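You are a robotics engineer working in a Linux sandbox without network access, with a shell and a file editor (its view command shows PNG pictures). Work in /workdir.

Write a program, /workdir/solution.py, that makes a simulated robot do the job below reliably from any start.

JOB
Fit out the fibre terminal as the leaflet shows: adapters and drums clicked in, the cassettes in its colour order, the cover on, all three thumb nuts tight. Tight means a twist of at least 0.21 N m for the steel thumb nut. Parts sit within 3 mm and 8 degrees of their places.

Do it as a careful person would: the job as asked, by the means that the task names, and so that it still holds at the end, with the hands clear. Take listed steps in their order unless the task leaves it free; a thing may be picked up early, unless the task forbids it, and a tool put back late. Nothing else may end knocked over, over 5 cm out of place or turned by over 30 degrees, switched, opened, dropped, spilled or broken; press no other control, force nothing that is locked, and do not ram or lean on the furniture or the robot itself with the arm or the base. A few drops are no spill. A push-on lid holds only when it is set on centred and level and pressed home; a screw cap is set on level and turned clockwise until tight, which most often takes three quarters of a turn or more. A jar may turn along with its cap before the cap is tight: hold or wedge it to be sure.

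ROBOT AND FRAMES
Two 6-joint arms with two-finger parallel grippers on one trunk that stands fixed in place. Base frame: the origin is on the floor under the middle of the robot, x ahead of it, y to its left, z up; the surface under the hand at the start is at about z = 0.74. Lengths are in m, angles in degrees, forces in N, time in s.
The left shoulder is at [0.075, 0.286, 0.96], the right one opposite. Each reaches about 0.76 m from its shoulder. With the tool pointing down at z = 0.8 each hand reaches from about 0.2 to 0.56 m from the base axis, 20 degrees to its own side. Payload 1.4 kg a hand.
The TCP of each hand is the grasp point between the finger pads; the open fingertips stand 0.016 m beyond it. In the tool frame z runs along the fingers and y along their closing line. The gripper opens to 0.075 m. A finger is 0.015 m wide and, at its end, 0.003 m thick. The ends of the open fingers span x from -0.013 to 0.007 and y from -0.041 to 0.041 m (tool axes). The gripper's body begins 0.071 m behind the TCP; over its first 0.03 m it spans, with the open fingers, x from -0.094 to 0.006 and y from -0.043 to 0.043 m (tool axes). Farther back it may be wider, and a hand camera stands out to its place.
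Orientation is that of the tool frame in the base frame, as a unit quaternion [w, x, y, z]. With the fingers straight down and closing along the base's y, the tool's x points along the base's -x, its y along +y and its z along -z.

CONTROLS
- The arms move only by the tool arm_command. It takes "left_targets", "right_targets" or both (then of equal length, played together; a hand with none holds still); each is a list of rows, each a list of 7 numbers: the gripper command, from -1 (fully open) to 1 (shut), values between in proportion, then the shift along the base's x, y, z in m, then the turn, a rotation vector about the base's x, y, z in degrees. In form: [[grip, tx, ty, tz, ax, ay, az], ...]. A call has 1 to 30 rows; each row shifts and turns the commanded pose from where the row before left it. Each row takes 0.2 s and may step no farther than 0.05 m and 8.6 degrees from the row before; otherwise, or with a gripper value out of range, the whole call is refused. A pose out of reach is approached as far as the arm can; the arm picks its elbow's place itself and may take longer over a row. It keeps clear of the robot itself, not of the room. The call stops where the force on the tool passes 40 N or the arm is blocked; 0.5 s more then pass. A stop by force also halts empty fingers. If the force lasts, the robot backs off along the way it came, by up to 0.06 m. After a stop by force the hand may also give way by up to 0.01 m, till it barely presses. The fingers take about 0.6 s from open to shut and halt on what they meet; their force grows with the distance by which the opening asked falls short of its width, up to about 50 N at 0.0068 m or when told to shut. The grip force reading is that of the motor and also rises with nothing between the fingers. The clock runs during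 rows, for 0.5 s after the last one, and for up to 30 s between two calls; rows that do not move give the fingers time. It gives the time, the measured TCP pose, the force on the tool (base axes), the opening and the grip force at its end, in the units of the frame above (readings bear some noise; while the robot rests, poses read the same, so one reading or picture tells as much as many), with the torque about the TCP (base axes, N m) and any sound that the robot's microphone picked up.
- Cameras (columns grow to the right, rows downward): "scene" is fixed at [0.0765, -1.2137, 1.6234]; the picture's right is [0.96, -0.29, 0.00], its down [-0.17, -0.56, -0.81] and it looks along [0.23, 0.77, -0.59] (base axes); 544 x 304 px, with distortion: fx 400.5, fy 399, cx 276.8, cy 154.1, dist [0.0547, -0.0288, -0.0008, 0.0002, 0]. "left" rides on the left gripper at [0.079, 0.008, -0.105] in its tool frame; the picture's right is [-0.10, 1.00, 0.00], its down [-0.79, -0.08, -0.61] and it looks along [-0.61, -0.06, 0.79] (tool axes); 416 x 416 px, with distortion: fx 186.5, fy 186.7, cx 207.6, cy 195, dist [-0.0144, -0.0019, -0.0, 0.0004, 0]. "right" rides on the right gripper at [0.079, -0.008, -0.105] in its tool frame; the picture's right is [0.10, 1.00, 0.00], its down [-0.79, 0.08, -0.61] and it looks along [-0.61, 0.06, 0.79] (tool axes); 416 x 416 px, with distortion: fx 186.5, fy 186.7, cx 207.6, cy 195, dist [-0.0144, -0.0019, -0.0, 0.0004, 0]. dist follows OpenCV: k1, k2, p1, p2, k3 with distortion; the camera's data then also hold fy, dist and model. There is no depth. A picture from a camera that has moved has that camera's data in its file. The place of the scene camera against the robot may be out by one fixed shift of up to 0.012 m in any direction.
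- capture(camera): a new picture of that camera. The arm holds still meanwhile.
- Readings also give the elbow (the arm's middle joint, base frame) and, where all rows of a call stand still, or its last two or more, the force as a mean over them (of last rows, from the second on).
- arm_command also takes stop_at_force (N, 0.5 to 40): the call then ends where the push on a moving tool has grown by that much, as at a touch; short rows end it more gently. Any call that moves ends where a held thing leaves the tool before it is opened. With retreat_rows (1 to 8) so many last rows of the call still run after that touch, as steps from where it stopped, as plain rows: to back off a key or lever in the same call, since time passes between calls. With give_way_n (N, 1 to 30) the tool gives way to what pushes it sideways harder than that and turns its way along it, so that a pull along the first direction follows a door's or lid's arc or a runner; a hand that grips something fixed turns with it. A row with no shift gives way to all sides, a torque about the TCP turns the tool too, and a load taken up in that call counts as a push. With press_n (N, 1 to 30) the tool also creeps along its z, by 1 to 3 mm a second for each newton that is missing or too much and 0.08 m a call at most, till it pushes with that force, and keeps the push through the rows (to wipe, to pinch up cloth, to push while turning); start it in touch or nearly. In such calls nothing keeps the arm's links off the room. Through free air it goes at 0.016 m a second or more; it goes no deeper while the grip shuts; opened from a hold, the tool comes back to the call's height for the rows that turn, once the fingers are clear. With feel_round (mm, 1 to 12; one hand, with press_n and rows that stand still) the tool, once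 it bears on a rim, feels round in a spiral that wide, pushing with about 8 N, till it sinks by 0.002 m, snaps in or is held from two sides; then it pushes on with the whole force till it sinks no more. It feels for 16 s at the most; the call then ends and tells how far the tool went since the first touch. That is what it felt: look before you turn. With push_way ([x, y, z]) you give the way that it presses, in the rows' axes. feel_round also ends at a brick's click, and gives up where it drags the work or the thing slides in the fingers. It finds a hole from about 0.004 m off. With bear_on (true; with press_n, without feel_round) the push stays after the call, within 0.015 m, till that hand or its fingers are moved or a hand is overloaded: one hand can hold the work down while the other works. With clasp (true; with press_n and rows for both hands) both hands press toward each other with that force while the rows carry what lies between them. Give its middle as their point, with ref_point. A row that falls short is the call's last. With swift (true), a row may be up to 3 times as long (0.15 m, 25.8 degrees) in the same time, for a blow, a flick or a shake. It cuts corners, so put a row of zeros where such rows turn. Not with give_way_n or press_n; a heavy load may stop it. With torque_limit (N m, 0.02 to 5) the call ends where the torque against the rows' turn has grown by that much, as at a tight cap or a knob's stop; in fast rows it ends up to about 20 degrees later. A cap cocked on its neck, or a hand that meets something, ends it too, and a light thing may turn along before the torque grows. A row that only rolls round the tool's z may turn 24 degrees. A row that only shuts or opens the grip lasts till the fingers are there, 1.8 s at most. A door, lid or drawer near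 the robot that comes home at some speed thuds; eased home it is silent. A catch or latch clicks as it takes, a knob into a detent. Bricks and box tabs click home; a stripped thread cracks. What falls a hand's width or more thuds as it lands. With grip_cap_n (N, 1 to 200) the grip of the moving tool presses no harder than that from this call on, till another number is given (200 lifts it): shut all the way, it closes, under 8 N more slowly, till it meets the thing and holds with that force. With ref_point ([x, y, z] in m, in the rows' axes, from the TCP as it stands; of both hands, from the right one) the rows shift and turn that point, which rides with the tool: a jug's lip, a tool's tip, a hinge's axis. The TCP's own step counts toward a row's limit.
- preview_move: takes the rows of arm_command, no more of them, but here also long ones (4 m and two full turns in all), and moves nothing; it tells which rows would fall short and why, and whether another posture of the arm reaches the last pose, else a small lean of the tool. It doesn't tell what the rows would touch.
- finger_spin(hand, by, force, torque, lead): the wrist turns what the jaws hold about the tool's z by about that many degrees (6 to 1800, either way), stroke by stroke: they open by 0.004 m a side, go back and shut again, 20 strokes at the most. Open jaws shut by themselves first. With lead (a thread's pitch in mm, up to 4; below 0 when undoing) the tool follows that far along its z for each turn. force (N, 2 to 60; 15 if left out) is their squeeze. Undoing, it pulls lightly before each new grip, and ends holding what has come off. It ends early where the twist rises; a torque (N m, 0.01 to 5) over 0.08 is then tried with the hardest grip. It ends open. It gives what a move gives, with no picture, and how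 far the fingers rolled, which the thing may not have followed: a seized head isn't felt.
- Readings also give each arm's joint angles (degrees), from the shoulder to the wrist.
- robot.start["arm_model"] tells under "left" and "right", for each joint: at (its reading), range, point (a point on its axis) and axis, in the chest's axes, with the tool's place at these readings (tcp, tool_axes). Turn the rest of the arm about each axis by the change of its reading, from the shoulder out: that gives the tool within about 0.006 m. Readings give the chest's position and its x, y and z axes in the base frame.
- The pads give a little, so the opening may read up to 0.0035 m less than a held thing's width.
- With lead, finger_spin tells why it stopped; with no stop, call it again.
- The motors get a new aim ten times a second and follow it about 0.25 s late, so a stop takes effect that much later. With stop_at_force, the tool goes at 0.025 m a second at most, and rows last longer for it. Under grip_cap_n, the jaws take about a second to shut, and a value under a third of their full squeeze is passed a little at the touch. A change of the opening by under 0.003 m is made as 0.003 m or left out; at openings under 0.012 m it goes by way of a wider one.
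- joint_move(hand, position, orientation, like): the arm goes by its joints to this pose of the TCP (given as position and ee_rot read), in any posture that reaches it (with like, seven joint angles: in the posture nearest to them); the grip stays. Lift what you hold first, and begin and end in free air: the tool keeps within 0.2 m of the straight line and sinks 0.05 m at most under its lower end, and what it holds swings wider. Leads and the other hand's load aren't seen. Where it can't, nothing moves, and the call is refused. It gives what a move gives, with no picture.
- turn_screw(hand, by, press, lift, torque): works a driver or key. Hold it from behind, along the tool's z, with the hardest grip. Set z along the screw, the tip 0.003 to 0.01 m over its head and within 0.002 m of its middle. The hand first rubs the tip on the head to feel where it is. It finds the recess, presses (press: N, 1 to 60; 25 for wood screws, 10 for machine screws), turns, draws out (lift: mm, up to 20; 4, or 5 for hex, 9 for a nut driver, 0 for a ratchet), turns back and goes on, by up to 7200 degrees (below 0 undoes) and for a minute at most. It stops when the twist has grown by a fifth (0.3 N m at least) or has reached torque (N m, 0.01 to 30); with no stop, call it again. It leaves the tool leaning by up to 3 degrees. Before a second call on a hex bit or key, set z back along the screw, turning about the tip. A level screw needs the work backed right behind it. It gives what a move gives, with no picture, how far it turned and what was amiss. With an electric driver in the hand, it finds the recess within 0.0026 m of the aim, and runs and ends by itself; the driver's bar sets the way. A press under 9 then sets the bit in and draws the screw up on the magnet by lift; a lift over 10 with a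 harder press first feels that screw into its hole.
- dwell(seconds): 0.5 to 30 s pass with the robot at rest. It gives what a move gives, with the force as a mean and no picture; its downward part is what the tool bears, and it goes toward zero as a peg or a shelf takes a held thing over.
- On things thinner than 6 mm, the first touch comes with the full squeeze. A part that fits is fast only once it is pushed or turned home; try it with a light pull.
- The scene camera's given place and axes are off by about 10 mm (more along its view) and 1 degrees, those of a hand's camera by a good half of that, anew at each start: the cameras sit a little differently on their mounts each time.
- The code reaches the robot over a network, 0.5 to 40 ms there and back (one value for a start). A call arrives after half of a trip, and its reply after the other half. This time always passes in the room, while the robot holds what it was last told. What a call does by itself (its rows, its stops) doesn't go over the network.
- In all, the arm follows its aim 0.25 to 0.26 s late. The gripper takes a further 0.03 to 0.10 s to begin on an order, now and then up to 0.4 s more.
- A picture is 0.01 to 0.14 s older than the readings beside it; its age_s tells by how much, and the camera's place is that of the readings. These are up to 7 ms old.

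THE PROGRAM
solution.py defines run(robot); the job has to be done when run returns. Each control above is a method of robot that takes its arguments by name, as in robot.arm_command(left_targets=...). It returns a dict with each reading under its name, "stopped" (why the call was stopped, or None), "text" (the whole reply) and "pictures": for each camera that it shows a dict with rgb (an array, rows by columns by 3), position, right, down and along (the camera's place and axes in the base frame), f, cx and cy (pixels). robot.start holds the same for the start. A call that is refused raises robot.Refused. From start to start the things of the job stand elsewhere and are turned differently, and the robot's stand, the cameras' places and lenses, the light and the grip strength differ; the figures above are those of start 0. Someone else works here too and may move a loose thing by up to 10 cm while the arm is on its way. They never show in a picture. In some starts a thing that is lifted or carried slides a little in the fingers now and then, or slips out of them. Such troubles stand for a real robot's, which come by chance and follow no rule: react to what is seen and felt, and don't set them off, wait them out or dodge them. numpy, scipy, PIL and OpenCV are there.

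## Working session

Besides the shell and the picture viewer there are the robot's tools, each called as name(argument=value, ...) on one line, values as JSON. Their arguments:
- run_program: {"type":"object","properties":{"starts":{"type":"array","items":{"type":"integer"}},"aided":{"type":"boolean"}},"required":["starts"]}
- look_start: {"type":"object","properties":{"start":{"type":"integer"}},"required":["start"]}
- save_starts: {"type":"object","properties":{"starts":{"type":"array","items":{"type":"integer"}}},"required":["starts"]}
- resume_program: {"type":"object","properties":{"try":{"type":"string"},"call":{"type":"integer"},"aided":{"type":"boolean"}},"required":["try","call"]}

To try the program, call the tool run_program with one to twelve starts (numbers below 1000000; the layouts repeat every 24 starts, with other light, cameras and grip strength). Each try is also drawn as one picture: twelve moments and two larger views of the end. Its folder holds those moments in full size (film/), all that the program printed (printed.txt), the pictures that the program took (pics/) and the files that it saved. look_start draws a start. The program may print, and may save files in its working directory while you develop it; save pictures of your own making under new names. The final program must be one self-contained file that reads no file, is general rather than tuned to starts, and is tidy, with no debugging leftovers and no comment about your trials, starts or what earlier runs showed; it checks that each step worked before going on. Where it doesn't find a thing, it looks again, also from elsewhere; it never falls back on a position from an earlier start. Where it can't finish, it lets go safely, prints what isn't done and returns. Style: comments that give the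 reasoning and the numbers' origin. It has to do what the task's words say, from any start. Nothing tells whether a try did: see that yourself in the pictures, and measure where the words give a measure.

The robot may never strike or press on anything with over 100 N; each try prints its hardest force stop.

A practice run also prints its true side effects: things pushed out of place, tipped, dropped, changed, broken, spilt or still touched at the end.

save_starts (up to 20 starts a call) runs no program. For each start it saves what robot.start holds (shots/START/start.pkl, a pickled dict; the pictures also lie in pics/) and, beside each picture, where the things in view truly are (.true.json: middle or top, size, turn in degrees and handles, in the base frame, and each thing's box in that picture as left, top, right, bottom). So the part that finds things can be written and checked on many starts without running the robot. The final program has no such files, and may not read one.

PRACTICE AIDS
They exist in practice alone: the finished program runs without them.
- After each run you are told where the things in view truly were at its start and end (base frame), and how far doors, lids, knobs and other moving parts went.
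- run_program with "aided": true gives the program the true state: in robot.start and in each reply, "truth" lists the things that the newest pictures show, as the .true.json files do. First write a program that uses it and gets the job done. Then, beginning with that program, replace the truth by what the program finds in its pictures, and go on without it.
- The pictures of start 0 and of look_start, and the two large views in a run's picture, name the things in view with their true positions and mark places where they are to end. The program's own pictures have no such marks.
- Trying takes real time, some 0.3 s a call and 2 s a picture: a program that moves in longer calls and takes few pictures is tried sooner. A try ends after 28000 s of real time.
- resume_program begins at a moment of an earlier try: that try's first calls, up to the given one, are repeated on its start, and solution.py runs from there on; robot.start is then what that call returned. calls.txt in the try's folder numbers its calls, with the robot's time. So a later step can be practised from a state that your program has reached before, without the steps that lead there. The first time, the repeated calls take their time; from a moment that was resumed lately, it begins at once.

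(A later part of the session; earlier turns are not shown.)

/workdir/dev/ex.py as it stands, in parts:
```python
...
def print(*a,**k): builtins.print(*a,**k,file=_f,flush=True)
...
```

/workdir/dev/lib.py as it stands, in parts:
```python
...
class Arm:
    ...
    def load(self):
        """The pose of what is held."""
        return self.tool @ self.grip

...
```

```bash
cd /workdir; cat src/h_plan.py
```

```text
# ---------------------------------------------------------------- planning
#
# Ways to do a thing are compared by cost. One unit is about what ten degrees of
# tilt, 10 mm less leeway or 1.5 mm less room add to the risk.

STAGING, CLEARING = 5.0, 6.0  # costs of putting a part down on the way, and of moving another aside
SPARE = 7  # leeway that fitting needs: the two arms see a place up to so many mm apart


def effort(arm, hold, tools, spare=0.0):
    """Cost of these tool poses for the arm alone; infinite with less than spare leeway."""
    leeway = np.minimum(arm.leeway(tools), arm.leeway(raised(tools, 45)) + 12) - spare
    cost = abs(hold.tilt - 8) / 10 + 1.5 * hold.rough + np.maximum(20 - leeway, 0) / 10
    return np.where(leeway > 0, cost, np.inf)


def crowding(room):
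    return np.where(room > 0, 0.7 * np.maximum(4 - room, 0), np.inf)


def over_stroke(costs):
    """A nut needs strokes of 60 degrees about a heading, and is sooner done with 120."""
    def worst(steps):
        return np.max([np.roll(costs, i, -1) for i in range(-steps, steps + 1)], 0)

    return np.minimum(worst(2) + 1.5, worst(4))


def fitting_holds(kind):
    return [hold for hold in kind.holds if not hold.rough and hold.tilt <= (16 if kind is NUT else 35)]


class Job(Handling):
    """Decides, again after every action, what brings the leaflet's next step nearer."""

    def __init__(self, robot):
        super().__init__(robot)
        self.steps = leaflet_steps()
        self.pokes = Counter()
        self.fitters = {}  # kinds that only these arms can get hold of
        self.errand = None  # a part that the housing has made way for, and the housing as it stood
        self.refusal = robot.Refused
        self.surveys_due = 2
        self.unrest, self.chance = 0, np.random.default_rng(0)

    def varied(self, costs):
        """After setbacks the costs get a random share, so that the same attempt is not repeated."""
        return costs + 0.8 * min(self.unrest, 4) * self.chance.random(np.shape(costs))

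    def open_steps(self):
        steps = [[seat for seat in step if not seat.fast] for step in self.steps]
        return [step for step in steps if step]

    # ---- grips

    def rated(self, arm, tools, opening, costs, own=None, ignored=()):
        """These costs with those of the hand's surroundings, and the loose things in its way."""
        costs, good, blockers = costs.copy(), np.flatnonzero(np.isfinite(costs)), defaultdict(list)
        movable = [thing for thing in self.loose if thing is not own and thing not in ignored]
        room = self.clearance(arm, tools[good], opening, self.obstacles(*movable, *ignored))
        good, room = good[room > 0], room[room > 0]
        costs[np.setdiff1d(np.arange(len(costs)), good)] = np.inf
        for thing in movable:
            if len(good) and apart(tools[good], thing.pose).min() < thing.kind.radius + 150:
                free = self.clearance(arm, tools[good], opening, [thing])
                room = np.where(free > 0, np.minimum(room, free), room)
                for i in good[free <= 0]:
                    blockers[i].append(thing)
                    costs[i] += CLEARING
        costs[good] += crowding(room)
        return costs, blockers

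    def grips(self, holds, pose, gape, own=None, spare=0.0, strokes=False, ignored=()):
        """The best grip for each arm and hold on a part at this pose, the cheapest first."""
        found = []
        for arm, hold in itertools.product(self.arms, holds):
            tools = pose @ hold.poses
            costs = effort(arm, hold, tools, spare)
            costs, blockers = self.rated(arm, tools, min(hold.width + gape, WIDEST), costs, own, ignored)
            costs = over_stroke(costs) if strokes else costs
            costs = self.varied(costs + abs(backward(arm.shoulder, tools)[0][:, 5]) / (120 * DEG))
            i = costs.argmin()
            if np.isfinite(costs[i]):
                found.append(Grip(costs[i], arm, hold, hold.headings[i], blockers[i]))
        return sorted(found, key=lambda grip: grip.cost)

    def picks(self, thing):
        return self.grips(thing.kind.holds, thing.pose, GAPE, thing)

    def fits(self, seat):
        return self.grips(fitting_holds(seat.kind), self.place_of(seat, 0), RELEASE,
                          spare=SPARE, strokes=seat.kind is NUT, ignored=[seat.thing])

    # ---- moving parts about

    def free_spots(self, thing, keep_clear=()):
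        """Poses on the table with room for a part, and a cost for being tight or far."""
        kind = thing.kind
        yaws = [0] if kind.round else np.arange(0, 180, 22.5) * DEG
        spots = flat(*mesh(np.arange(self.table[0][0] + 30, 640, 25), span(620, 25), yaws))
        spots = spots[self.on_table(kind, spots) > (-20 if kind is COVER else 15)]
        for old in thing.former + [thing.pose] * (not thing.held):
            spots = spots[(apart(spots, old) > 30) | (abs(wrapped(yaw_of(spots) - yaw_of(old), np.pi)) * (not kind.round) > 15 * DEG)]
        room = np.full(len(spots), 80.0)
        for other in self.obstacles(thing) + list(keep_clear):
            room = np.minimum(room, other.gap(kind, spots))
            spots, room = spots[room > 14], room[room > 14]
        return spots, self.varied(np.maximum(45 - room, 0) / 12 + apart(spots, thing.pose) / 400)

    def best_spot(self, thing, picks, fits, keep_clear=()):
        """The cheapest (cost, pick, pose) to put a part down so that one of the fits can follow, or
        at least so that their arm can fetch it. Without fits, either arm should be able to."""
        spots, base = self.free_spots(thing, keep_clear)
        own = [fit.arm for fit in fits] or self.arms
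        nexts = [(fit.arm, fit.hold, fit.cost) for fit in fits]
        nexts += [(arm, hold, 2 * STAGING * bool(fits)) for arm in set(own) for hold in thing.kind.holds[1:len(TILTS)]]
        efforts, checked = {}, {}

        def hoped(arm, hold):
            if (arm, hold) not in efforts:
                efforts[arm, hold] = effort(arm, hold, spots[:, None] @ hold.poses, spare=8)
            return efforts[arm, hold].min(1)

        def actual(arm, hold, i):
            if (arm, hold, i) not in checked:
                costs, blockers = self.rated(arm, spots[i] @ hold.poses, hold.width + GAPE + 4, efforts[arm, hold][i], ignored=[thing])
                costs[list(blockers)] = np.inf
                checked[arm, hold, i] = costs.min(), hold.headings[costs.argmin()]
            return checked[arm, hold, i]

        # Reach alone gives a least cost for all at once; the room for the hand is checked from the best on.
        firsts = np.array([pick.cost + base + hoped(pick.arm, pick.hold) for pick in picks])
        seconds = np.array([extra + hoped(arm, hold) for arm, hold, extra in nexts])
        best = (np.inf, None, None)
        for _ in range(600 if len(spots) else 0):
            totals = firsts.min(0) + seconds.min(0)
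            i = totals.argmin()
            if totals[i] >= best[0] - 0.3:
                break
            a, b = firsts[:, i].argmin(), seconds[:, i].argmin()
            cost, heading = actual(picks[a].arm, picks[a].hold, i)
            firsts[a, i] = picks[a].cost + base[i] + cost
            seconds[b, i] = nexts[b][2] + actual(*nexts[b][:2], i)[0]
            if firsts[a, i] + seconds[b, i] < best[0]:
                best = (firsts[a, i] + seconds[b, i], picks[a], spots[i] @ flat(0, 0, heading))
        return best

    def best_rake(self, thing):
        """The cheapest (cost, arm, tool, shift, blockers) to draw a part towards an arm."""
        kind, options = thing.kind, []
        for arm in self.arms:
            home = (arm.shoulder - thing.pose[:3, 3]) * [1, 1, 0]
            heading, distance = np.arctan2(-home[1], -home[0]), np.linalg.norm(home)
            points = apply(thing.pose, kind.handles)
            point = points[np.argmax(points @ home)]
            yaw, tilt, roll = mesh(heading + span(20, 20) * DEG, np.arange(10, 59, 8) * DEG, span(84, 28) * DEG)
            tools = frame(R=pointing(yaw, tilt, roll)) @ inverse(TIP)
            tools = moved(tools, point - np.outer(tip_height(tools), UP))
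            for turn, length in itertools.product(span(60, 20) * DEG, (45, 90, 135)):
                shift = rot(2, turn) @ home * length / distance
                gain = min(distance - np.linalg.norm(home - shift), distance - 480)
                swept = self.trail(thing, point, shift)
                hit = [t for t in self.obstacles(thing) if t.gap(kind, swept).min() < min(8, t.gap(kind, swept[:1])[0] - 2)]
                if gain < 15 or not set(hit) <= set(self.loose) or self.on_table(kind, swept).min() < 0:
                    continue
                leeway = np.minimum(arm.leeway(tools), arm.leeway(moved(tools, shift)))
                costs = np.where(leeway > 0, tilt / DEG / 15 + np.maximum(15 - leeway, 0) / 8, np.inf)
                costs[np.argsort(costs)[12:]] = np.inf
                blockers = defaultdict(list)
                for share in (0, 0.5, 1):
                    costs, more = self.rated(arm, raised(moved(tools, share * shift), 4), SHUT, costs, ignored=[thing])
                    for i, things in more.items():
                        blockers[i] += things
                i = costs.argmin()
                options.append((self.varied(costs[i] + CLEARING * len(hit) - gain / 25), arm, tools[i], shift, hit + blockers[i]))
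        return min(options, key=lambda option: option[0], default=(np.inf,) * 5)

    @staticmethod
    def trail(thing, point, shift):
        """Poses of a part that is drawn by a point: it trails behind like a cart."""
        poses, count = [thing.pose], int(np.linalg.norm(shift) / 9)
        for _ in range(count):
            lever = (point - poses[-1][:3, 3]) * [1, 1, 0]
            turn = np.cross(lever, shift / count)[2] / (lever @ lever + 0.6 * thing.kind.radius ** 2)
            poses.append(frame(point + shift / count) @ flat(0, 0, turn) @ frame(-point) @ poses[-1])
            point = point + shift / count
        return np.array(poses)

    def transfer(self, thing, fits=(), keep_clear=(), waiting=()):
        """One action towards having the part at a better place. Those waiting for that
        are not moved for it in turn."""
        waiting = {thing, *waiting}
        picks = [pick for pick in self.picks(thing) if not waiting & set(pick.blockers)]
        cost, pick, spot = self.best_spot(thing, picks, fits, keep_clear) if picks else (np.inf, None, None)
        if pick and not pick.blockers:
            DEV('PLAN stage', thing.kind.name, pick.arm.name, pick.hold.tilt, DEV.xyw(thing.pose), '->', DEV.xyw(spot), cost)  #dbg
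            thing.former.append(thing.pose)
            self.errand = self.errand if self.errand and self.errand[0].kind is not thing.kind else None
            self.take(thing, pick)
            return self.put(pick.arm, spot)
        if picks and not pick and fits:
            # There is no room to pass it over, so the housing comes to an arm that can take it.
            self.fitters[thing.kind] = {pick.arm for pick in picks}
            return self.relocate()
        cost, arm, tool, shift, blockers = self.best_rake(thing)
        if np.isfinite(cost) and not blockers and thing.pose[2, 3] < 2:
            DEV('PLAN rake', thing.kind.name, arm.name, DEV.xyw(thing.pose), shift, DEV.xyw(tool)[4], cost)  #dbg
            return self.rake(thing, arm, tool, shift)
        blockers = pick.blockers if pick else [t for t in blockers if t not in waiting] if np.isfinite(cost) else []
        if blockers:
            way = [Thing(thing.kind, moved(thing.pose, share * (0 if pick else shift))) for share in (0, 0.5, 1)]
            return self.transfer(blockers[0], (), [*keep_clear, *way], waiting)
        home = (min(SHOULDERS.values(), key=lambda s: abs(s[1] - thing.pose[1, 3])) - thing.pose[:3, 3]) * [1, 1, 0]
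        way = [Thing(thing.kind, moved(thing.pose, home * length / np.linalg.norm(home))) for length in (0, 60, 120, 180)]
        if min(t.gap(HOUSING, self.housing.pose[None])[0] for t in way) > 70:
            self.mirages.append(thing)
            self.lose(thing, "is out of reach")
        self.errand = (thing, Thing(HOUSING, self.housing.pose))
        self.relocate(away_from=way)

    # ---- moving the housing

    def seat_costs(self, seat, poses):
        """Cost of fitting a seat with the housing at each pose, with leeway to spare."""
        seats = list(itertools.takewhile(lambda other: other is not seat, itertools.chain(*self.steps)))
        around_it = [Thing(HOUSING, np.eye(4))] + [Thing(other.kind, other.pose) for other in seats]
        best = np.full(len(poses), np.inf)
        for arm, hold in itertools.product(self.fitters.get(seat.kind, self.arms), fitting_holds(seat.kind)):
            tools = seat.pose @ hold.poses
            crowded = crowding(self.clearance(arm, tools, hold.width + RELEASE, around_it) - 0.3)
            # A part on the other arm's side has to be passed over, which for the cover takes much room.
            if all(t.pose[1, 3] * arm.side < -130 for t in self.loose if t.kind is seat.kind):
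                crowded += STAGING * (3 if seat.kind is COVER else 0.7)
            near = np.flatnonzero(apart(poses @ seat.pose, frame(arm.shoulder)) < 540 + 3.5 * hold.tilt)
            for part in np.array_split(near, len(near) // 500 + 1):
                costs = np.full((len(part), len(tools)), np.inf)
                usable = np.isfinite(crowded)
                costs[:, usable] = effort(arm, hold, poses[part, None] @ tools[usable], 2 * SPARE) + crowded[usable]
                best[part] = np.minimum(best[part], (over_stroke(costs) if seat.kind is NUT else costs).min(1))
        return best

    def housing_paths(self):
        """Cheapest ways (mm) to slide the housing to the poses of a grid about its own."""
        x, y, yaw = *self.housing.pose[:2, 3], yaw_of(self.housing.pose)
        xs, ys, yaws = x + span(200, 16), y + span(340, 20), yaw + np.arange(36) * 10 * DEG
        poses = flat(*np.meshgrid(xs, ys, yaws, indexing="ij"))
        toll = np.where(self.on_table(HOUSING, poses) > -15, 1.0, np.inf)
        for thing in self.fixtures + self.loose:
            now = thing.gap(HOUSING, self.housing.pose[None])[0]
            # The footprint repeats after half a turn.
            room = np.stack([thing.gap(HOUSING, row[:, :18].reshape(-1, 4, 4)).reshape(-1, 18) for row in poses])
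            room = np.tile(room, 2)
            price = np.inf if thing in self.fixtures else 25 if thing.kind is COVER else 6
            toll += np.where(room < min(8, now - 1), price, np.maximum(20 - room, 0) / 30)
        index = np.arange(toll.size).reshape(toll.shape)
        padded = np.pad(np.pad(index, ((1, 1), (1, 1), (0, 0)), "edge"), ((0, 0), (0, 0), (1, 1)), "wrap")
        links = []
        for i, j, k in itertools.product(range(3), repeat=3):
            to = padded[i:i + len(xs), j:j + len(ys), k:k + len(yaws)]
            cost = (1 + np.linalg.norm(np.multiply([i - 1, j - 1, k - 1], [16, 20, 26]))) * toll.ravel()[to]
            good = np.isfinite(cost + toll) & (to != index)
            links.append(np.c_[cost[good], index[good], to[good]])
        cost, a, b = np.vstack(links).T
        start = index[len(xs) // 2, len(ys) // 2, 0]
        lengths, before = csgraph.dijkstra(csr_matrix((cost, (a, b)), (toll.size,) * 2), indices=start, return_predecessors=True)
        return poses.reshape(-1, 4, 4), lengths, before

    def choose_place(self, poses, lengths, away_from):
        """The pose for the housing that serves the most of the steps to come, soonest."""
        nodes = np.argsort(lengths)[:min(np.isfinite(lengths).sum(), 7000)]
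        if away_from:
            room = np.min([thing.gap(HOUSING, poses[nodes]) for thing in away_from], 0)
            nodes = nodes[room > np.clip(room[0] + 40, 30, 75)]
        steps = self.open_steps()
        if len(steps) > 1 and steps[-2][0].kind is COVER:  # with the cover on, the walls cannot be held
            steps[-2:] = [steps[-2] + steps[-1]]
        scores, alive = self.varied(lengths[nodes] / 80), np.arange(len(nodes))
        for n, step in enumerate(steps):
            if not len(alive):
                break
            costs = np.array([self.seat_costs(seat, poses[nodes[alive]]) for seat in step])
            served = np.isfinite(costs).all(0)
            if n == 0 and not away_from:
                scores[alive] += np.where(served, 0, np.where(np.isfinite(costs).any(0), 10, np.inf))
            alive = alive[served]
            scores[alive] += costs[:, served].mean(0) / 4 - 2
        scores[alive] -= 4
        scores[lengths[nodes] == 0] = np.inf
        if not np.isfinite(scores).any():
            self.fitters.clear()
            raise Trouble("there is no better place for the housing")
        DEV('PLAN place', DEV.xyw(self.housing.pose), '->', DEV.xyw(poses[nodes[scores.argmin()]]), lengths[nodes[scores.argmin()]], 'all' * (scores.argmin() in alive), len(nodes))  #dbg
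        return nodes[scores.argmin()]

    def relocate(self, away_from=None):
        """Slide the housing to a better place, clearing the way and changing grips as needed."""
        poses, lengths, before = self.housing_paths()
        node = self.choose_place(poses, lengths, away_from)
        path = [node]
        while before[path[0]] >= 0:
            path.insert(0, before[path[0]])
        path = poses[path]
        lane = [Thing(HOUSING, pose) for pose in path[::2]] + [Thing(HOUSING, path[-1])]
        for _ in range(16):
            path = path[misplaced(path, self.housing.pose).argmin():]
            ahead = np.array([self.housing.pose, *path[min(1, len(path) - 1):]])
            self.complete_stock()
            hit = [t for t in self.loose if t.gap(HOUSING, ahead).min() < min(5, t.gap(HOUSING, ahead[:1])[0] - 2)]
            if not hit:
                grip, count = self.best_slide(ahead)
                hit = grip.blockers
            if hit:
                self.transfer(hit[0], keep_clear=lane, waiting=[self.housing])
            else:
                DEV('PLAN slide', grip.arm.name, grip.hold.tilt, count, len(ahead))  #dbg
                self.slide(grip, ahead[:count])
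                if count == len(ahead):
                    return

    def best_slide(self, path):
        """The grip on the housing that serves best along the path, and for how many of its poses."""
        options = []
        for arm, hold in itertools.product(self.arms, BY_HANDLE if self.covered else HOUSING.holds):
            for heading, pose in zip(hold.headings, hold.poses):
                tools = path @ pose
                inside = [t for t in self.obstacles() if t.seat or t is self.housing]
                room = self.clearance(arm, tools[:1], hold.width + 20, inside)
                costs = effort(arm, hold, tools, spare=8) + crowding(room)
                count = int(np.isfinite(costs).cumprod().sum())
                if count > 1:
                    costs, blockers = self.rated(arm, tools[:count], hold.width + 20, costs[:count], ignored=inside)
                    count = int(np.isfinite(costs).cumprod().sum())
                    count = min([i for i in blockers if i > 1] + [count])
                if count > 1:
                    # A pull or push through the middle turns the housing least against the pads.
                    way = (path[count - 1] - path[0])[:2, 3]
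                    lever = (tools[0] - path[0])[:2, 3]
                    skew = abs(lever[0] * way[1] - lever[1] * way[0]) / (np.linalg.norm(way) + 40)
                    cost = self.varied(costs[:count].mean() + skew / 50 + 8 * (1 - count / len(path)))
                    options.append((Grip(cost, arm, hold, heading, blockers[0] + blockers[1]), count))
        if not options:
            raise Trouble("the housing cannot be held")
        return min(options, key=lambda option: option[0].cost)

    # ---- the job

    def complete_stock(self):
        """Look for missing parts: where one was lost, then over the whole table."""
        if self.housing_in_doubt:
            self.seek_housing(self.nearest_arm(self.housing.pose[:3, 3]))
            self.housing_in_doubt = False
        if self.lost_at is not None:
            place, self.lost_at = self.lost_at, None
            arm = self.nearest_arm(place)
            for turn in (0, 60, -60):
                if self.missing:
                    self.take_stock([self.look_at(arm, place, 260, turn)])
        while self.missing and self.surveys < self.surveys_due:
            self.take_stock(self.survey())

    def advance(self, seats):
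        """One action for these seats, which may be fitted in any order."""
        for seat in seats:
            if seat.thing:
                return self.secure(seat)
        self.complete_stock()
        if self.errand:
            wanted, place = self.errand
            near = [t for t in self.loose if t.kind is wanted.kind and apart(t.pose, wanted.pose) < 200]
            if near:
                return self.transfer(min(near, key=lambda t: apart(t.pose, wanted.pose)), keep_clear=[place])
            self.errand = None
        if seats[0].kind is COVER:  # once it is on, the housing is hard to move out of the way
            for thing in self.loose:
                if thing.kind is NUT and not self.picks(thing):
                    return self.transfer(thing)
        options, stray = [], []
        picks = {thing: self.picks(thing) for thing in self.loose if any(seat.kind is thing.kind for seat in seats)}
        if not picks:
            self.surveys_due, self.mirages = self.surveys + 1, []
            raise Trouble(f"the {seats[0].kind.name} is not to be seen")
        for order, seat in enumerate(seats):
            fits = self.fits(seat)
            if seat.kind is COVER and not all(self.fits(nut) for nut in self.steps[-1]):
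                continue
            for thing in picks:
                if thing.kind is seat.kind and fits:
                    stray.append((not picks[thing], fits[0].cost, thing, fits))
                    options += [(pick.cost + fit.cost + 0.3 * order, thing, pick, seat, fit, fits)
                                for pick, fit in itertools.product(picks[thing], fits)
                                if pick.arm is fit.arm and pick.hold is fit.hold]
        if not stray:
            return self.relocate()
        if not options:
            return self.transfer(*min(stray, key=lambda option: option[:2])[2:])
        cost, thing, pick, seat, fit, fits = min(options, key=lambda option: option[0])
        if cost > 7 and self.best_spot(thing, picks[thing], fits)[0] + STAGING < cost:
            return self.transfer(thing, fits)
        blockers = pick.blockers + fit.blockers
        if set(blockers) - {thing}:
            return self.transfer((set(blockers) - {thing}).pop(), keep_clear=[self.housing, thing], waiting=[thing])
        DEV('PLAN fit', seat.name, pick.arm.name, pick.hold.tilt, pick.cost, fit.cost)  #dbg
        self.take(thing, pick)
        (self.start_thread if seat.kind is NUT else self.fit)(seat, fit)

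    def secure(self, seat):
        """Press home a part that is on its seat but has not clicked or is not right down."""
        if seat.kind is NUT:
            fits = [fit for fit in self.fits(seat) if not fit.blockers]
            return self.screw(seat, fits[0]) if fits else self.relocate()
        options = []
        for arm in self.arms:
            yaw, tilt = mesh(np.arange(0, 360, 15) * DEG, np.array([0, 8, 16, 24]) * DEG)
            tools = frame(R=pointing(yaw, tilt)) @ inverse(TIP)
            tools = seat.pose @ moved(tools, seat.kind.button - np.outer(tip_height(tools), UP))
            world = self.housing.pose @ tools
            costs = np.where(arm.leeway(world) > 0, tilt / DEG / 10 + np.maximum(20 - arm.leeway(world), 0) / 10, np.inf)
            costs = self.varied(self.rated(arm, raised(world, 3), SHUT, costs, ignored=[seat.thing])[0])
            options.append((costs.min(), arm, tools[costs.argmin()]))
        cost, arm, tool = min(options, key=lambda option: option[0])
        if not np.isfinite(cost):
            return self.relocate()
        self.pokes[seat] += 1
        clicked = self.poke(seat, arm, tool)
        # A part that is right down and has borne the hardest push twice cannot click any more.
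        seat.fast = seat.fast and (clicked or self.pokes[seat] > 1)

    def recover(self):
        """Put down whatever is held. What is caught on its seat stays there, or it would lift the housing."""
        for arm in (arm for arm in self.arms if arm.thing):
            if arm.opening < arm.hold.width - 7:
                self.dropped(arm)
            if self.engaged:
                start = arm.goal = arm.tool
                arm.line(raised(start, 17))
                DEV('test lift', arm.tool[2, 3] - start[2, 3])  #dbg
                if arm.tool[2, 3] - start[2, 3] < 7:
                    arm.line(start)
                    return self.let_go(arm, self.engaged)
                self.engaged = None
            spot = self.best_spot(arm.thing, [Grip(0, arm, arm.hold, 0, [])], ())[2]
            self.put(arm, self.taken_from if spot is None else spot)

    def get_bearings(self):
        self.calibrate()
        shots = self.survey()
        self.map_table(shots)
        self.take_stock(shots)

    def attempt(self, action):
        """Whether the action went through without a setback."""
        try:
            action()
            return True
        except (Trouble, self.refusal) as trouble:
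            print("Setback:", trouble)
            DEV('TROUBLE', trouble)  #dbg
            self.unrest += 1
            return False
        except Exception:  #dbg
            DEV.crash()  #dbg
            self.unrest += 1  #dbg

    def work(self):
        """Go on till all is done, or till 30 actions in a row have brought no part home."""
        if not any(self.attempt(self.get_bearings) for _ in range(3)):
            return
        idle, done = 0, 0
        while self.open_steps() and idle < 30:
            if self.attempt(self.recover):
                self.attempt(lambda: self.advance(self.open_steps()[0]))
            count = sum(seat.fast for step in self.steps for seat in step)
            idle, self.unrest = (0, 0) if count > done else (idle + 1, self.unrest + 0.5 * (idle > 6))
            done = max(done, count)

    def finish(self):
        """Leave nothing in the hands, and both of them clear of the work."""
        any(self.attempt(self.recover) for _ in range(3))
        for arm in self.arms:
            any(self.attempt(lambda: self.park(arm)) for _ in range(2))


def run(robot):
    robot = DEV.watch(robot)  #dbg
    job = Job(robot)
    DEV.job(job)  #dbg
    try:
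        job.work()
    finally:
        job.finish()
    left = [seat.name for step in job.open_steps() for seat in step]
    print("Not done: " + ", ".join(left) if left else "The terminal is fitted out.")
    DEV.save()  #dbg
```

```bash
cd /workdir/dev; cat devtools.py x5.py; cat sm lg cl; cat rv.py ed.py
```

```text
import os, pickle, time, traceback, numpy as np, builtins
np.set_printoptions(precision=1,suppress=True,linewidth=190)
class Dev:
    def __init__(s):
        live='/runs/' in os.getcwd() or os.path.exists('.link')
        s.f=open('log.txt','w') if live else None; s.g=open('calls.log','w') if live else None
        s.meta=[]; s.t0=time.time(); s.truth=None; s.clock=0; s.n=0; s.hook=lambda job: None; s.nut=lambda *a: None; s.saved=0
    def __call__(s,*a):
        builtins.print(f'[{s.clock:.0f}s c{s.n} p{len(s.meta)-1}]',*[round(float(x),2) if isinstance(x,(float,np.floating)) else x for x in a],file=s.f,flush=True)
    def shot(s,shot):
        shot.index=len(s.meta); s.meta.append(dict(arm=shot.arm.name,q=shot.q,opening=shot.opening,focal=shot.focal,centre=shot.centre,lens=shot.lens,mount=shot.arm.mount,offsets=shot.arm.offsets,fits=[],time=s.clock,clutter=None,table=shot.arm.table_colour))
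        if s.g and len(s.meta)%25==0: pickle.dump(s.meta,open('meta.pkl','wb'))
    def fit(s,shot,name,pose,share,tag=''):
        if hasattr(shot,'index') and s.meta: s.meta[shot.index]['fits'].append((name,np.linalg.inv(shot.pose)@pose,share,tag)); s.meta[shot.index].update(mount=shot.arm.mount,offsets=shot.arm.offsets,table=shot.arm.table_colour)
    def six(s,v): return np.r_[v[:3],np.degrees(v[3:])]
    def xyw(s,T): return np.array([T[0,3],T[1,3],np.degrees(np.arctan2(T[1,0],T[0,0])),T[2,3],np.degrees(np.arccos(min(1,T[2,2])))]).round().astype(int)
    def stock(s,kind,score,pose,sure): s('stock',kind.name,score,sure,s.xyw(pose))
    def rest(s,kind,rated): pass
    def crash(s): s('CRASH',traceback.format_exc())
    def job(s,job): s.J=job; s.hook(job)
    def height(s,job,shot,seat):
        import lib; S=job.place_of(seat,0); P,sh=shot.search(lib.NUT.shape,lib.raised(S,lib.span(5,1)[:,None]+4),lib.SEATED); s.fit(shot,lib.NUT.name,P,sh,'nut'); s('height',s.six(lib.step_to(S,P))[2],sh)
    def watch(s,robot):
        class W:
            start=robot.start; Refused=robot.Refused
            def __getattr__(w,k):
                def f(**kw):
                    r=getattr(robot,k)(**kw); s.clock=r.get('time',s.clock); s.truth=r.get('truth',s.truth); s.last=r; s.n+=1
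                    h=next((n for n in('left','right') if n+'_targets' in kw or n in(kw.get('hand'),kw.get('camera'))),'left'); rows=np.array(kw.get(h+'_targets',[[0]*7]))
                    extra=[l[:200] for l in r['text'].splitlines() if not l.startswith(('left','right','chest','time','stops so','truth'))] if k!='capture' else ''
                    if s.g and k!='capture': builtins.print(s.n,f'{s.clock:.1f}',k[:3],h[0],len(rows),f'g{rows[-1,0]:.2f}',rows[:,1:4].sum(0)*1e3,rows[:,4:].sum(0),{a:b for a,b in kw.items() if np.isscalar(b) and a not in('hand','camera')} or '','>',np.array(r[h+'_position'])*1e3-[0,0,740],r[h+'_contact_force'],r[h+'_moment'],round(r[h+'_grip_width']*1e3,1),r[h+'_grasp_force'],extra or '',file=s.g,flush=True)
                    for l in extra:
                        if l.startswith('heard') and 'snap' not in l: s('HEARD',l)
                    return r
                return f
        s.truth=robot.start.get('truth'); return W()
    def save(s):
        if s.g: pickle.dump(s.meta,open('meta.pkl','wb'))
        s('cpu',time.process_time(),'wall',time.time()-s.t0)
DEV=Dev()
from lib import *; import lib,os
N=int(os.getcwd().split('start')[-1].split('/')[0]) if 'start' in os.getcwd() else 0
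PART={**dict.fromkeys([144,147,148,152],slice(0,2)),**dict.fromkeys([149,158,159,162],slice(7,9)),**dict.fromkeys([168,171,172,163,192],slice(9,11))}
CAP=620; cnt=[0]
def nut(job,seat,grip,surround,turn,start,tight):
    arm,hold=grip.arm,grip.hold; pose=raised(hold.pose,2); DEV('TEST',seat.name,tight)
    if not tight: return
    cnt[0]+=1; surround(start); arm.jaws(SHUT,grip_cap_n=200); h=lambda: yaw_of(inverse(job.place_of(seat,start))@arm.tool@inverse(pose))
    for tw in [0,100,200,200,300,300,400,400,0]+[500,500,650,650,800,800,1000,1000,1300,1300,0]*(N%2 and cnt[0]==1):
        t=job.place_of(seat,start+h())@pose; arm.goal=t; a=arm.aim_for(t,(0,0,0),-tw); arm.play([a,a])
        DEV('twist',tw,round(h()/DEG,2),'moment',arm.moment[2],'w',arm.wrench[[0,1,2,5]])
    arm.jaws(hold.width+12)
def hook(job):
    if N in PART: job.steps=job.steps[PART[N]]
    adv=job.advance
    def advance(s):
        if DEV.clock>CAP: raise KeyboardInterrupt
        adv(s)
    job.advance=advance; job.finish=lambda: None
def run(robot):
    DEV.hook=hook; DEV.nut=nut; lib.print=lambda *a: None
    try: lib.run(robot)
    except KeyboardInterrupt: DEV.save()
    print([s.name for s in sum(DEV.J.open_steps(),[])])
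#!/bin/bash
# sm RUNDIR... : the plan and the troubles
for d in "$@"; do echo "== $d"; grep -E "PLAN|TROUBLE|HEARD|CRASH|Error|INSPECT|TEST|cannot" /workdir/runs/$d/log.txt | sed -E 's/ +/ /g; s/\[ /[/g; s/ \]/]/g' | cut -c1-${W:-130}; done
#!/bin/bash
# lg RUN t0 t1 [grep pattern]
sed -E 's/ +/ /g; s/\[ /[/g; s/ \]/]/g; s/-0\.([] ])/0\1/g; s/\.([] ])/\1/g' /workdir/runs/$1/log.txt | awk -F'[][ s]' -v a=$2 -v b=$3 '$2>=a && $2<=b' | grep -v " stock " | grep -E "${4:-.}" | cut -c1-${W:-150}
#!/bin/bash
# cl RUN c0 c1
awk -v a=$2 -v b=$3 '$1>=a && $1<=b' /workdir/runs/$1/calls.log | grep -v " dwe " | sed -E 's/ +/ /g; s/\[ /[/g; s/ \]/]/g; s/-0\.([] ])/0\1/g; s/\.([] ])/\1/g; s/,//g' | cut -c1-${W:-170}
"""run viewer: python rv.py 010_start8 18 19 ... [k=3] [crop=420] [raw=1]"""
from lib import *; from u import *; from ba2 import overlay
import sys,glob
KINDS={k.name:k for k in [HOUSING,STRIP,Kind('closed',1,CLOSED)]+KINDS}
class FA:
    def __init__(s,m): s.name=m['arm']; s.shoulder=SHOULDERS[s.name]; s.q=m['q']; s.opening=m['opening']; s.mount=m['mount']; s.offsets=m['offsets']
    def true_pose(s,q): return forward(s.shoulder,q+s.offsets)[0]
_c={}
def meta(run):
    if run not in _c: _c[run]=(pickle.load(open(f'/workdir/runs/{run}/meta.pkl','rb')),sorted((f for f in glob.glob(f'/workdir/runs/{run}/pics/*t.png') if not os.path.basename(f).startswith('000_')),key=lambda f:int(os.path.basename(f).split('_')[0])))
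    return _c[run]
def shot(run,i):
    M,F=meta(run); m=M[i]; pass
    s=Shot(dict(rgb=cv2.imread(F[i])[...,::-1],f=m['focal'][0],fy=m['focal'][1],cx=m['centre'][0],cy=m['centre'][1],dist=m['lens']),FA(m))
    s.arm.table_colour=m.get("table",np.log(TABLE_COLOUR)); s.fits=[(n,s.pose@T,sh,tag) for n,T,sh,tag in m['fits']]; s.run,s.i=run,i; return s
def view(s,k=3,crop=420,raw=0,only=None):
    fits=[f for f in s.fits if f[0] in KINDS and (only is None or only in f[0])]; fits.sort(key=lambda f:f[0] in('housing','closed'))
    im=overlay(s,[(KINDS[n].shape,T) for n,T,*_ in fits],k,crop if crop<416*k else None,rad=0 if raw else .7)
    cv2.putText(im,f'{s.i} '+' '.join(f'{f[3]}:{f[2]:.2f}' for f in fits[:3]),(3,14),0,.45,(255,255,0),1,cv2.LINE_AA); return im
if __name__=='__main__':
    o=dict(a.split('=') for a in sys.argv if '=' in a); o={k:int(v) for k,v in o.items()}; n=o.pop('n',4); ims=[]
    for a in sys.argv[1:]:
        if '_' in a: run=a
        elif '=' not in a: ims.append(view(shot(run,int(a)),**o))
    save('a',grid(ims,n))
"""edit helper: sub(old,new) finds the one source file that holds old"""
import glob
def sub(old,new,count=1):
    hits=[p for p in glob.glob('/workdir/src/*.py') if old in open(p).read()]
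    assert len(hits)==1,(len(hits),old[:80]); s=open(hits[0]).read(); assert count==0 or s.count(old)==count,(s.count(old),old[:80])
    open(hits[0],'w').write(s.replace(old,new))
def cut(a,b,new):
    """replace from marker a up to (not including) marker b"""
    hits=[p for p in glob.glob('/workdir/src/*.py') if a in open(p).read()]
    assert len(hits)==1,(len(hits),a); s=open(hits[0]).read(); i=s.index(a); j=len(s) if b is None else s.index(b,i+1)
    open(hits[0],'w').write(s[:i]+new+s[j:])
```

View /workdir/start0/pics/000_scene.png

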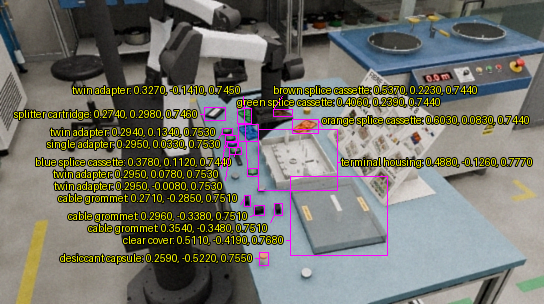

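```bash
cd /workdir/dev; grep -l "left the tool" ../runs/*/calls.log; for r in $(grep -l "left the tool" ../runs/*/calls.log); do echo == $r; n=$(grep -n "left the tool" $r | head -1 | cut -d' ' -f1 | cut -d: -f2); d=$(basename $(dirname $r)); W=230 ./cl $d $((n-8)) $n; done
```

```text
../runs/018_start158/calls.log
../runs/018_start162/calls.log
../runs/018_start168/calls.log
../runs/018_start172/calls.log
== ../runs/018_start158/calls.log
185 269.3 arm r 1 g1.00 [-0.3 -0.8 -0.5] [0 -0.2 0] > [481.3 -0.6 48.7] [0.4 1.3 -0.4] [0.04 -0.04 0.0] 20.6 52.0 
186 270.0 arm r 1 g1.00 [1.2 0 0.4] [0 0 0] > [482.1 -1.3 48.8] [1.0 1.1 -0.5] [-0.02 0.0 0.02] 20.6 52.1 
187 271.5 arm r 5 g1.00 [-9.1 -6.5 -21.4] [-1.7 2.3 0] > [478.1 -2.5 42.9] [-3.3 -3.1 4.3] [0.03 0.0 -0.01] 20.6 52.1 
191 277.3 arm r 13 g1.00 [0.3 -0.9 -1.3] [-0.2 0 0.2] > [479.8 -3.3 43.1] [-1.6 -1.2 3.8] [0.0 0.01 0.02] 20.6 52.3 
192 279.4 arm r 13 g1.00 [0 0 0] [0.3 0.2 -0.7] > [473.5 -18 29.2] [-1.5 -1.2 1.1] [0.05 -0.03 0.0] 0.0 40.4 ['stopped in row 8 (right hand): the held thing left the tool; the commanded pose is now the measured one']
== ../runs/018_start162/calls.log
359 460.7 arm r 1 g0.23 [4.2 -2.9 13.3] [-0.5 -0.9 0] > [312.5 -528.2 20.1] [3.5 -2.3 -1.9] [0.04 0.06 -0.06] 29.0 0.0 
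360 461.4 arm r 1 g0.23 [2.3 -1.2 2.5] [0 0 0] > [314.1 -529.1 21.1] [-0.5 0.7 -0.3] [0.0 -0.01 0.0] 29.0 0.1 
361 462.1 arm r 1 g0.23 [1.2 -0.5 1.7] [0 0 0] > [316.6 -529.8 22.9] [1.7 -2.1 -1.7] [-0.06 -0.02 0.03] 29.0 0.0 
362 463.0 arm r 1 g1.00 [0 0 0] [0 0 0] {'grip_cap_n': 200} > [316.8 -531.1 24.5] [-0.1 0.9 0.6] [0.0 0.02 -0.01] 14.0 59.9 
363 464.0 arm r 2 g1.00 [0 0 35.1] [0 0 0] > [315.3 -529.7 57.1] [0.7 -0.3 -2.3] [-0.04 -0.02 0.0] 14.0 59.4 
366 471.6 arm r 30 g1.00 [43.7 376.6 76] [6.1 -0.4 181.9] > [361.5 -157.9 135.8] [-3.4 -1.2 -0.6] [-0.04 -0.01 -0.01] 14.0 60.1 
367 473.2 arm r 5 g1.00 [-16 43.7 -26.5] [0.9 -1 20.2] > [348.1 -118.8 136.2] [0.2 0.9 -0.3] [0.01 0.02 0.0] 0.0 46.1 ['heard: thud' 'stopped in row 3 (right hand): the held thing left the tool; the commanded pose is now the measu
== ../runs/018_start168/calls.log
98 167.1 arm r 1 g0.25 [0.2 0.3 0] [0 0 -0.1] > [511 -415.6 79.6] [0.3 0.1 0.4] [0.03 0.0 -0.03] 28.3 0.0 
99 169.4 arm r 9 g0.25 [-5.8 0.6 -39.2] [0.1 1.5 0] > [508 -415.7 47.8] [-0.5 -0.2 3.5] [0.02 -0.06 0.0] 28.3 0.1 
100 170.1 arm r 1 g0.25 [5.8 -0.6 12.1] [-0.1 -1.5 0] > [508.2 -415.2 48.8] [-1.0 0.5 -0.1] [0.01 -0.02 0.0] 28.3 0.1 
101 170.9 arm r 1 g0.25 [1.9 -0.5 1.8] [0 0 0] > [511.7 -415.8 51.1] [-2.1 0.7 -0.2] [0.02 0.01 0.01] 28.3 0.1 
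102 171.8 arm r 1 g1.00 [0 0 0] [0 0 0] {'grip_cap_n': 200} > [511.3 -416.2 51.2] [1.3 -0.6 -0.2] [0.04 0.29 0.0] 13.8 50.5 
103 172.8 arm r 2 g1.00 [3.2 -0.2 41.6] [0 -1 0] > [508.1 -414.7 74.3] [-2.1 0.7 -4.7] [-0.01 0.01 -0.04] 13.8 50.4 
106 175.6 arm r 29 g1.00 [-24.8 290.4 54.5] [8.2 5.6 181.7] > [511.7 -416.9 164.8] [-0.6 -0.4 0.7] [0.01 -0.01 0.03] 0.0 33.8 ['stopped in row 3 (right hand): the held thing left the tool; the commanded pose is now the measured on
== ../runs/018_start172/calls.log
314 566.3 arm l 1 g1.00 [0 0 0] [0 0 0] {'grip_cap_n': 8} > [529.1 103.4 87.4] [-2.1 0.5 -0.7] [-0.04 0.01 -0.02] 27.4 7.5 
315 576.4 arm l 27 g1.00 [0.2 6.6 0.5] [-2.7 -13.4 -194.7] {'torque_limit': 0.15} > [527.1 106.3 88.8] [-4.5 0.9 0.5] [-0.07 -0.02 0.03] 26.9 3.8 
316 577.3 arm l 1 g-0.07 [0 0 0] [0 0 0] > [527.5 106.3 89.6] [-0.9 1.0 -0.2] [-0.02 0.02 0.01] 39.8 0.1 
317 583.2 arm l 27 g-0.07 [0.3 -6.7 -0.5] [2.6 13.3 194.5] > [529.9 102.3 91.3] [-7.2 2.6 -1.2] [0.02 -0.01 -0.04] 39.8 0.0 
320 587.0 arm l 1 g1.00 [0 0 0] [0 0 0] {'grip_cap_n': 8} > [529.8 102.6 90.7] [2.4 -1.0 1.2] [0.05 0.09 -0.01] 27.4 7.4 
321 593.4 arm l 27 g1.00 [-1.1 7 0.5] [-2.7 -13.1 -194.4] {'torque_limit': 0.15} > [536.2 121.3 91.8] [8.8 -2.0 0.0] [-0.01 0.01 -0.03] 10.1 0.1 ['stopped in row 27 (left hand): the held thing left the tool; the commanded pose is 
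```

```bash
cd /workdir; python - <<'E'
import json,glob
f=sorted(glob.glob('shots/0/**/*.true.json',recursive=True))[0]; d=json.load(open(f)); print(f,type(d)); 
for t in (d if isinstance(d,list) else d.get('things',d))[:16]: print(t)
E
ls runs/018_start162/; sed -n 1,40p dev/mock.py
```

```text
shots/0/pics/000_left.true.json <class 'dict'>
{'name': 'terminal housing', 'centre': [0.488, -0.126, 0.777], 'size': [0.26, 0.21, 0.074], 'yaw': -92.0, 'tilt': 0, 'foot_top_z': [0.74, 0.814], 'box': [47, 179, 191, 258]}
{'name': 'splitter cartridge', 'centre': [0.274, 0.298, 0.746], 'size': [0.08, 0.05, 0.012], 'yaw': -131.0, 'tilt': 0, 'foot_top_z': [0.74, 0.752], 'box': [306, 66, 366, 126]}
{'name': 'blue splice cassette', 'centre': [0.378, 0.112, 0.744], 'size': [0.1, 0.056, 0.009], 'yaw': -78.0, 'tilt': 0, 'foot_top_z': [0.74, 0.749], 'box': [198, 148, 253, 189]}
{'name': 'orange splice cassette', 'centre': [0.603, 0.083, 0.744], 'size': [0.1, 0.056, 0.009], 'yaw': -146.0, 'tilt': 0, 'foot_top_z': [0.74, 0.749], 'box': [202, 228, 241, 257]}
{'name': 'green splice cassette', 'centre': [0.406, 0.239, 0.744], 'size': [0.1, 0.056, 0.009], 'yaw': -73.0, 'tilt': 0, 'foot_top_z': [0.74, 0.749], 'box': [262, 150, 317, 190]}
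{'name': 'brown splice cassette', 'centre': [0.537, 0.223, 0.744], 'size': [0.1, 0.056, 0.009], 'yaw': -63.0, 'tilt': 0, 'foot_top_z': [0.74, 0.749], 'box': [253, 201, 294, 227]}
{'name': 'desiccant capsule', 'centre': [0.259, -0.522, 0.755], 'size': [0.022, 0.022, 0.03], 'yaw': -138.0, 'tilt': 0, 'foot_top_z': [0.74, 0.77]}
{'name': 'cable grommet', 'centre': [0.296, -0.338, 0.751], 'size': [0.029, 0.015, 0.022], 'yaw': 178.0, 'tilt': 0, 'foot_top_z': [0.74, 0.762], 'box': [-22, 157, -1, 176]}
{'name': 'cable grommet', 'centre': [0.354, -0.348, 0.751], 'size': [0.029, 0.015, 0.022], 'yaw': 82.0, 'tilt': 0, 'foot_top_z': [0.74, 0.762], 'box': [-10, 186, 16, 198]}
{'name': 'cable grommet', 'centre': [0.271, -0.285, 0.751], 'size': [0.029, 0.015, 0.022], 'yaw': -99.0, 'tilt': 0, 'foot_top_z': [0.74, 0.762], 'box': [-16, 143, 14, 156]}
{'name': 'clear cover', 'centre': [0.511, -0.419, 0.768], 'size': [0.26, 0.21, 0.057], 'yaw': -94.0, 'tilt': 0, 'foot_top_z': [0.74, 0.797], 'box': [-22, 207, 75, 278]}
{'name': 'single adapter', 'centre': [0.295, 0.033, 0.753], 'size': [0.022, 0.038, 0.009], 'yaw': -90.0, 'tilt': 0, 'foot_top_z': [0.748, 0.757], 'box': [171, 123, 184, 147]}
{'name': 'twin adapter', 'centre': [0.294, 0.134, 0.753], 'size': [0.035, 0.038, 0.009], 'yaw': -102.0, 'tilt': 0, 'foot_top_z': [0.748, 0.757], 'box': [226, 113, 248, 139]}
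{'name': 'twin adapter', 'centre': [0.295, 0.078, 0.753], 'size': [0.035, 0.038, 0.009], 'yaw': -90.0, 'tilt': 0, 'foot_top_z': [0.748, 0.757], 'box': [193, 119, 214, 144]}
{'name': 'twin adapter', 'centre': [0.295, -0.008, 0.753], 'size': [0.035, 0.038, 0.009], 'yaw': -90.0, 'tilt': 0, 'foot_top_z': [0.748, 0.757], 'box': [144, 127, 165, 150]}
{'name': 'twin adapter', 'centre': [0.327, -0.141, 0.745], 'size': [0.035, 0.038, 0.009], 'yaw': -104.0, 'tilt': 0, 'foot_top_z': [0.74, 0.749], 'box': [82, 153, 103, 174]}
calls.log
calls.txt
film
film.png
log.txt
meta.pkl
pics
printed.txt
solution.py
from lib import *; import traceback,lib,pickle,sys,time,io,glob
ST={}
for f in ("stock_96.pkl","stock_1.pkl"): ST.update({k%24:v for k,v in pickle.load(open(f,"rb")).items()})
K={k.name:k for k in KINDS}
class Rb: Refused=KeyError; start=pickle.load(open('/workdir/shots/0/start.pkl','rb'))
class Mock(Job):
    def calibrate(s): pass
    def survey(s): return []
    def map_table(s,_): pass
    def take_stock(s,_): pass
    def lose(s,t,why): raise Trouble(t.kind.name+why)
    def complete_stock(s): pass
    def park(s,a): pass
    def take(s,t,g): g.arm.thing=t; g.arm.hold=g.hold; t.held=True; s.note('')
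    def note(s,x): s.acts.append(x) if x else 0
    def put(s,arm,pose): t=arm.thing; t.held=False; arm.thing=None; t.pose=pose; s.note('s:'+t.kind.name[:2]+t.kind.name.split()[-1][:3])
    def fit(s,seat,g): t=g.arm.thing; t.held=False; g.arm.thing=None; t.seat=seat; seat.thing=t; seat.fast=True; s.set_housing(s.housing.pose); s.worst=max(s.worst,(round(float(g.cost),1),seat.name,g.hold.tilt))
    def start_thread(s,seat,g): s.fit(seat,g)
    def rake(s,t,arm,tool,shift): t.pose=s.trail(t,apply(tool,TIP[:3,3]),shift)[-1]; s.note('r:'+t.kind.name[:2]+t.kind.name.split()[-1][:3])
    def slide(s,g,path): s.note(f'H{apart(path[0],path[-1]):.0f}/{wrapped(yaw_of(path[-1])-yaw_of(path[0]))/DEG:.0f}'); s.set_housing(path[-1])
def setup(st):
    d=ST[st]; j=Mock(Rb); j.acts=[]; j.worst=(0,'',0); j.housing.pose=d['H']; j.table=d['table']; j.strip=Thing(STRIP,d['strip']); j.leaflet=Thing(LEAFLET,d['leaflet']); j.fixtures+=[j.strip,j.leaflet]
    j.things=[Thing(K[n],p) for n,p in d['things']]
    EXTRA={14:[('cover',flat(540,-425,-100*DEG))],22:[('cover',flat(530,-480,-88*DEG))],18:[('cover',flat(520,-500,0))],2:[('thumb nut',flat(715,-20))],23:[('capsule',flat(470,-400))]}
    for n,p in EXTRA.get(st,[]):
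        if sum(t.kind is K[n] for t in j.things)<K[n].count: j.things.append(Thing(K[n],p))
    return j
if __name__=='__main__':
    v='v' in sys.argv
    for st in [int(a) for a in sys.argv[1:] if a!='v']:
        j=setup(st); DEV.f=None if v else io.StringIO(); t=time.time(); msgs=[]; lib.print=lambda *a: msgs.append(str(a[-1])); DEV.crash=lambda: (print(traceback.format_exc()),sys.exit())
        j.work()
        print(st,f'{time.time()-t:.0f}s',' '.join(j.acts)[:260],j.worst,[s.name for s in sum(j.open_steps(),[])][:1],set(msgs) or '',flush=True)
```

```bash
cd /workdir/dev; for r in 168 171 172 163; do echo == $r; grep -B3 "housing is not where" ../runs/018_start$r/log.txt | sed -E 's/ +/ /g; s/\[ /[/g' | cut -c1-120 | head -9; done
```

```text
== 168
[340s c226 p52] grip 26.0 [0.5 -0.1 0. 0. 0.3 0. ] 0.87 free [-2.8 -0.1 1.7 0.1 1.3 0. ] 0.88
[340s c226 p52] housing [3.6 -2.3 3.5 -0.6 -1.5 0.2] 0.55
[340s c226 p52] housing [6.1 -2.7 3.5 -0.6 -0.4 1.4] 0.44
[340s c226 p52] TROUBLE the housing is not where it was
== 171
[575s c328 p69] twist 0 -32.07 moment 0.08 w [-9.2 4.6 -2.5 -96. ]
[578s c332 p70] housing [-3.1 7.4 4.5 0.2 1.5 -0. ] 0.21
[578s c332 p70] housing [16.3 21.4 -6.6 -0.7 -1. -7.6] 0.27
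[578s c332 p70] TROUBLE the housing is not where it was
[578s c332 p70] stroke [150. -45.] 45.0 8
[584s c335 p71] housing [13.9 13.5 1.5 0.3 -1.9 1.4] 0.23
[584s c335 p71] housing [-13.3 -18.1 6.2 -2. -0. -6.7] 0.22
[584s c335 p71] TROUBLE the housing is not where it was
[584s c335 p71] stroke [150. -45.] 45.0 8
== 172
== 163
[267s c180 p44] stroke [180. -30.] 75.0 8
[274s c183 p45] housing [0.3 2.8 3. 1.5 -0.6 -0.2] 0.48
[274s c183 p45] housing [0.3 2.8 3. 1.5 -0.6 -0.2] 0.48
[274s c183 p45] TROUBLE the housing is not where it was
[274s c183 p45] stroke [180. -30.] 75.0 8
[278s c186 p46] housing [1. -17.6 1. 2.1 1.6 -0.4] 0.33
[278s c186 p46] housing [1. -17.6 1. 2.1 1.6 -0.4] 0.33
[278s c186 p46] TROUBLE the housing is not where it was
--
```

```bash
cd /workdir/dev; export OMP_NUM_THREADS=1 OPENBLAS_NUM_THREADS=1; python rv.py 018_start168 52 018_start163 44 45 46 k=2 crop=900 n=2 && python -c "
import cv2; im=cv2.imread('/workdir/v/a.png'); print(im.shape); cv2.imwrite('/workdir/v/a.png',cv2.resize(im,None,fx=.7,fy=.7,interpolation=cv2.INTER_AREA))"
```

```text
(1664, 1664, 3)
```

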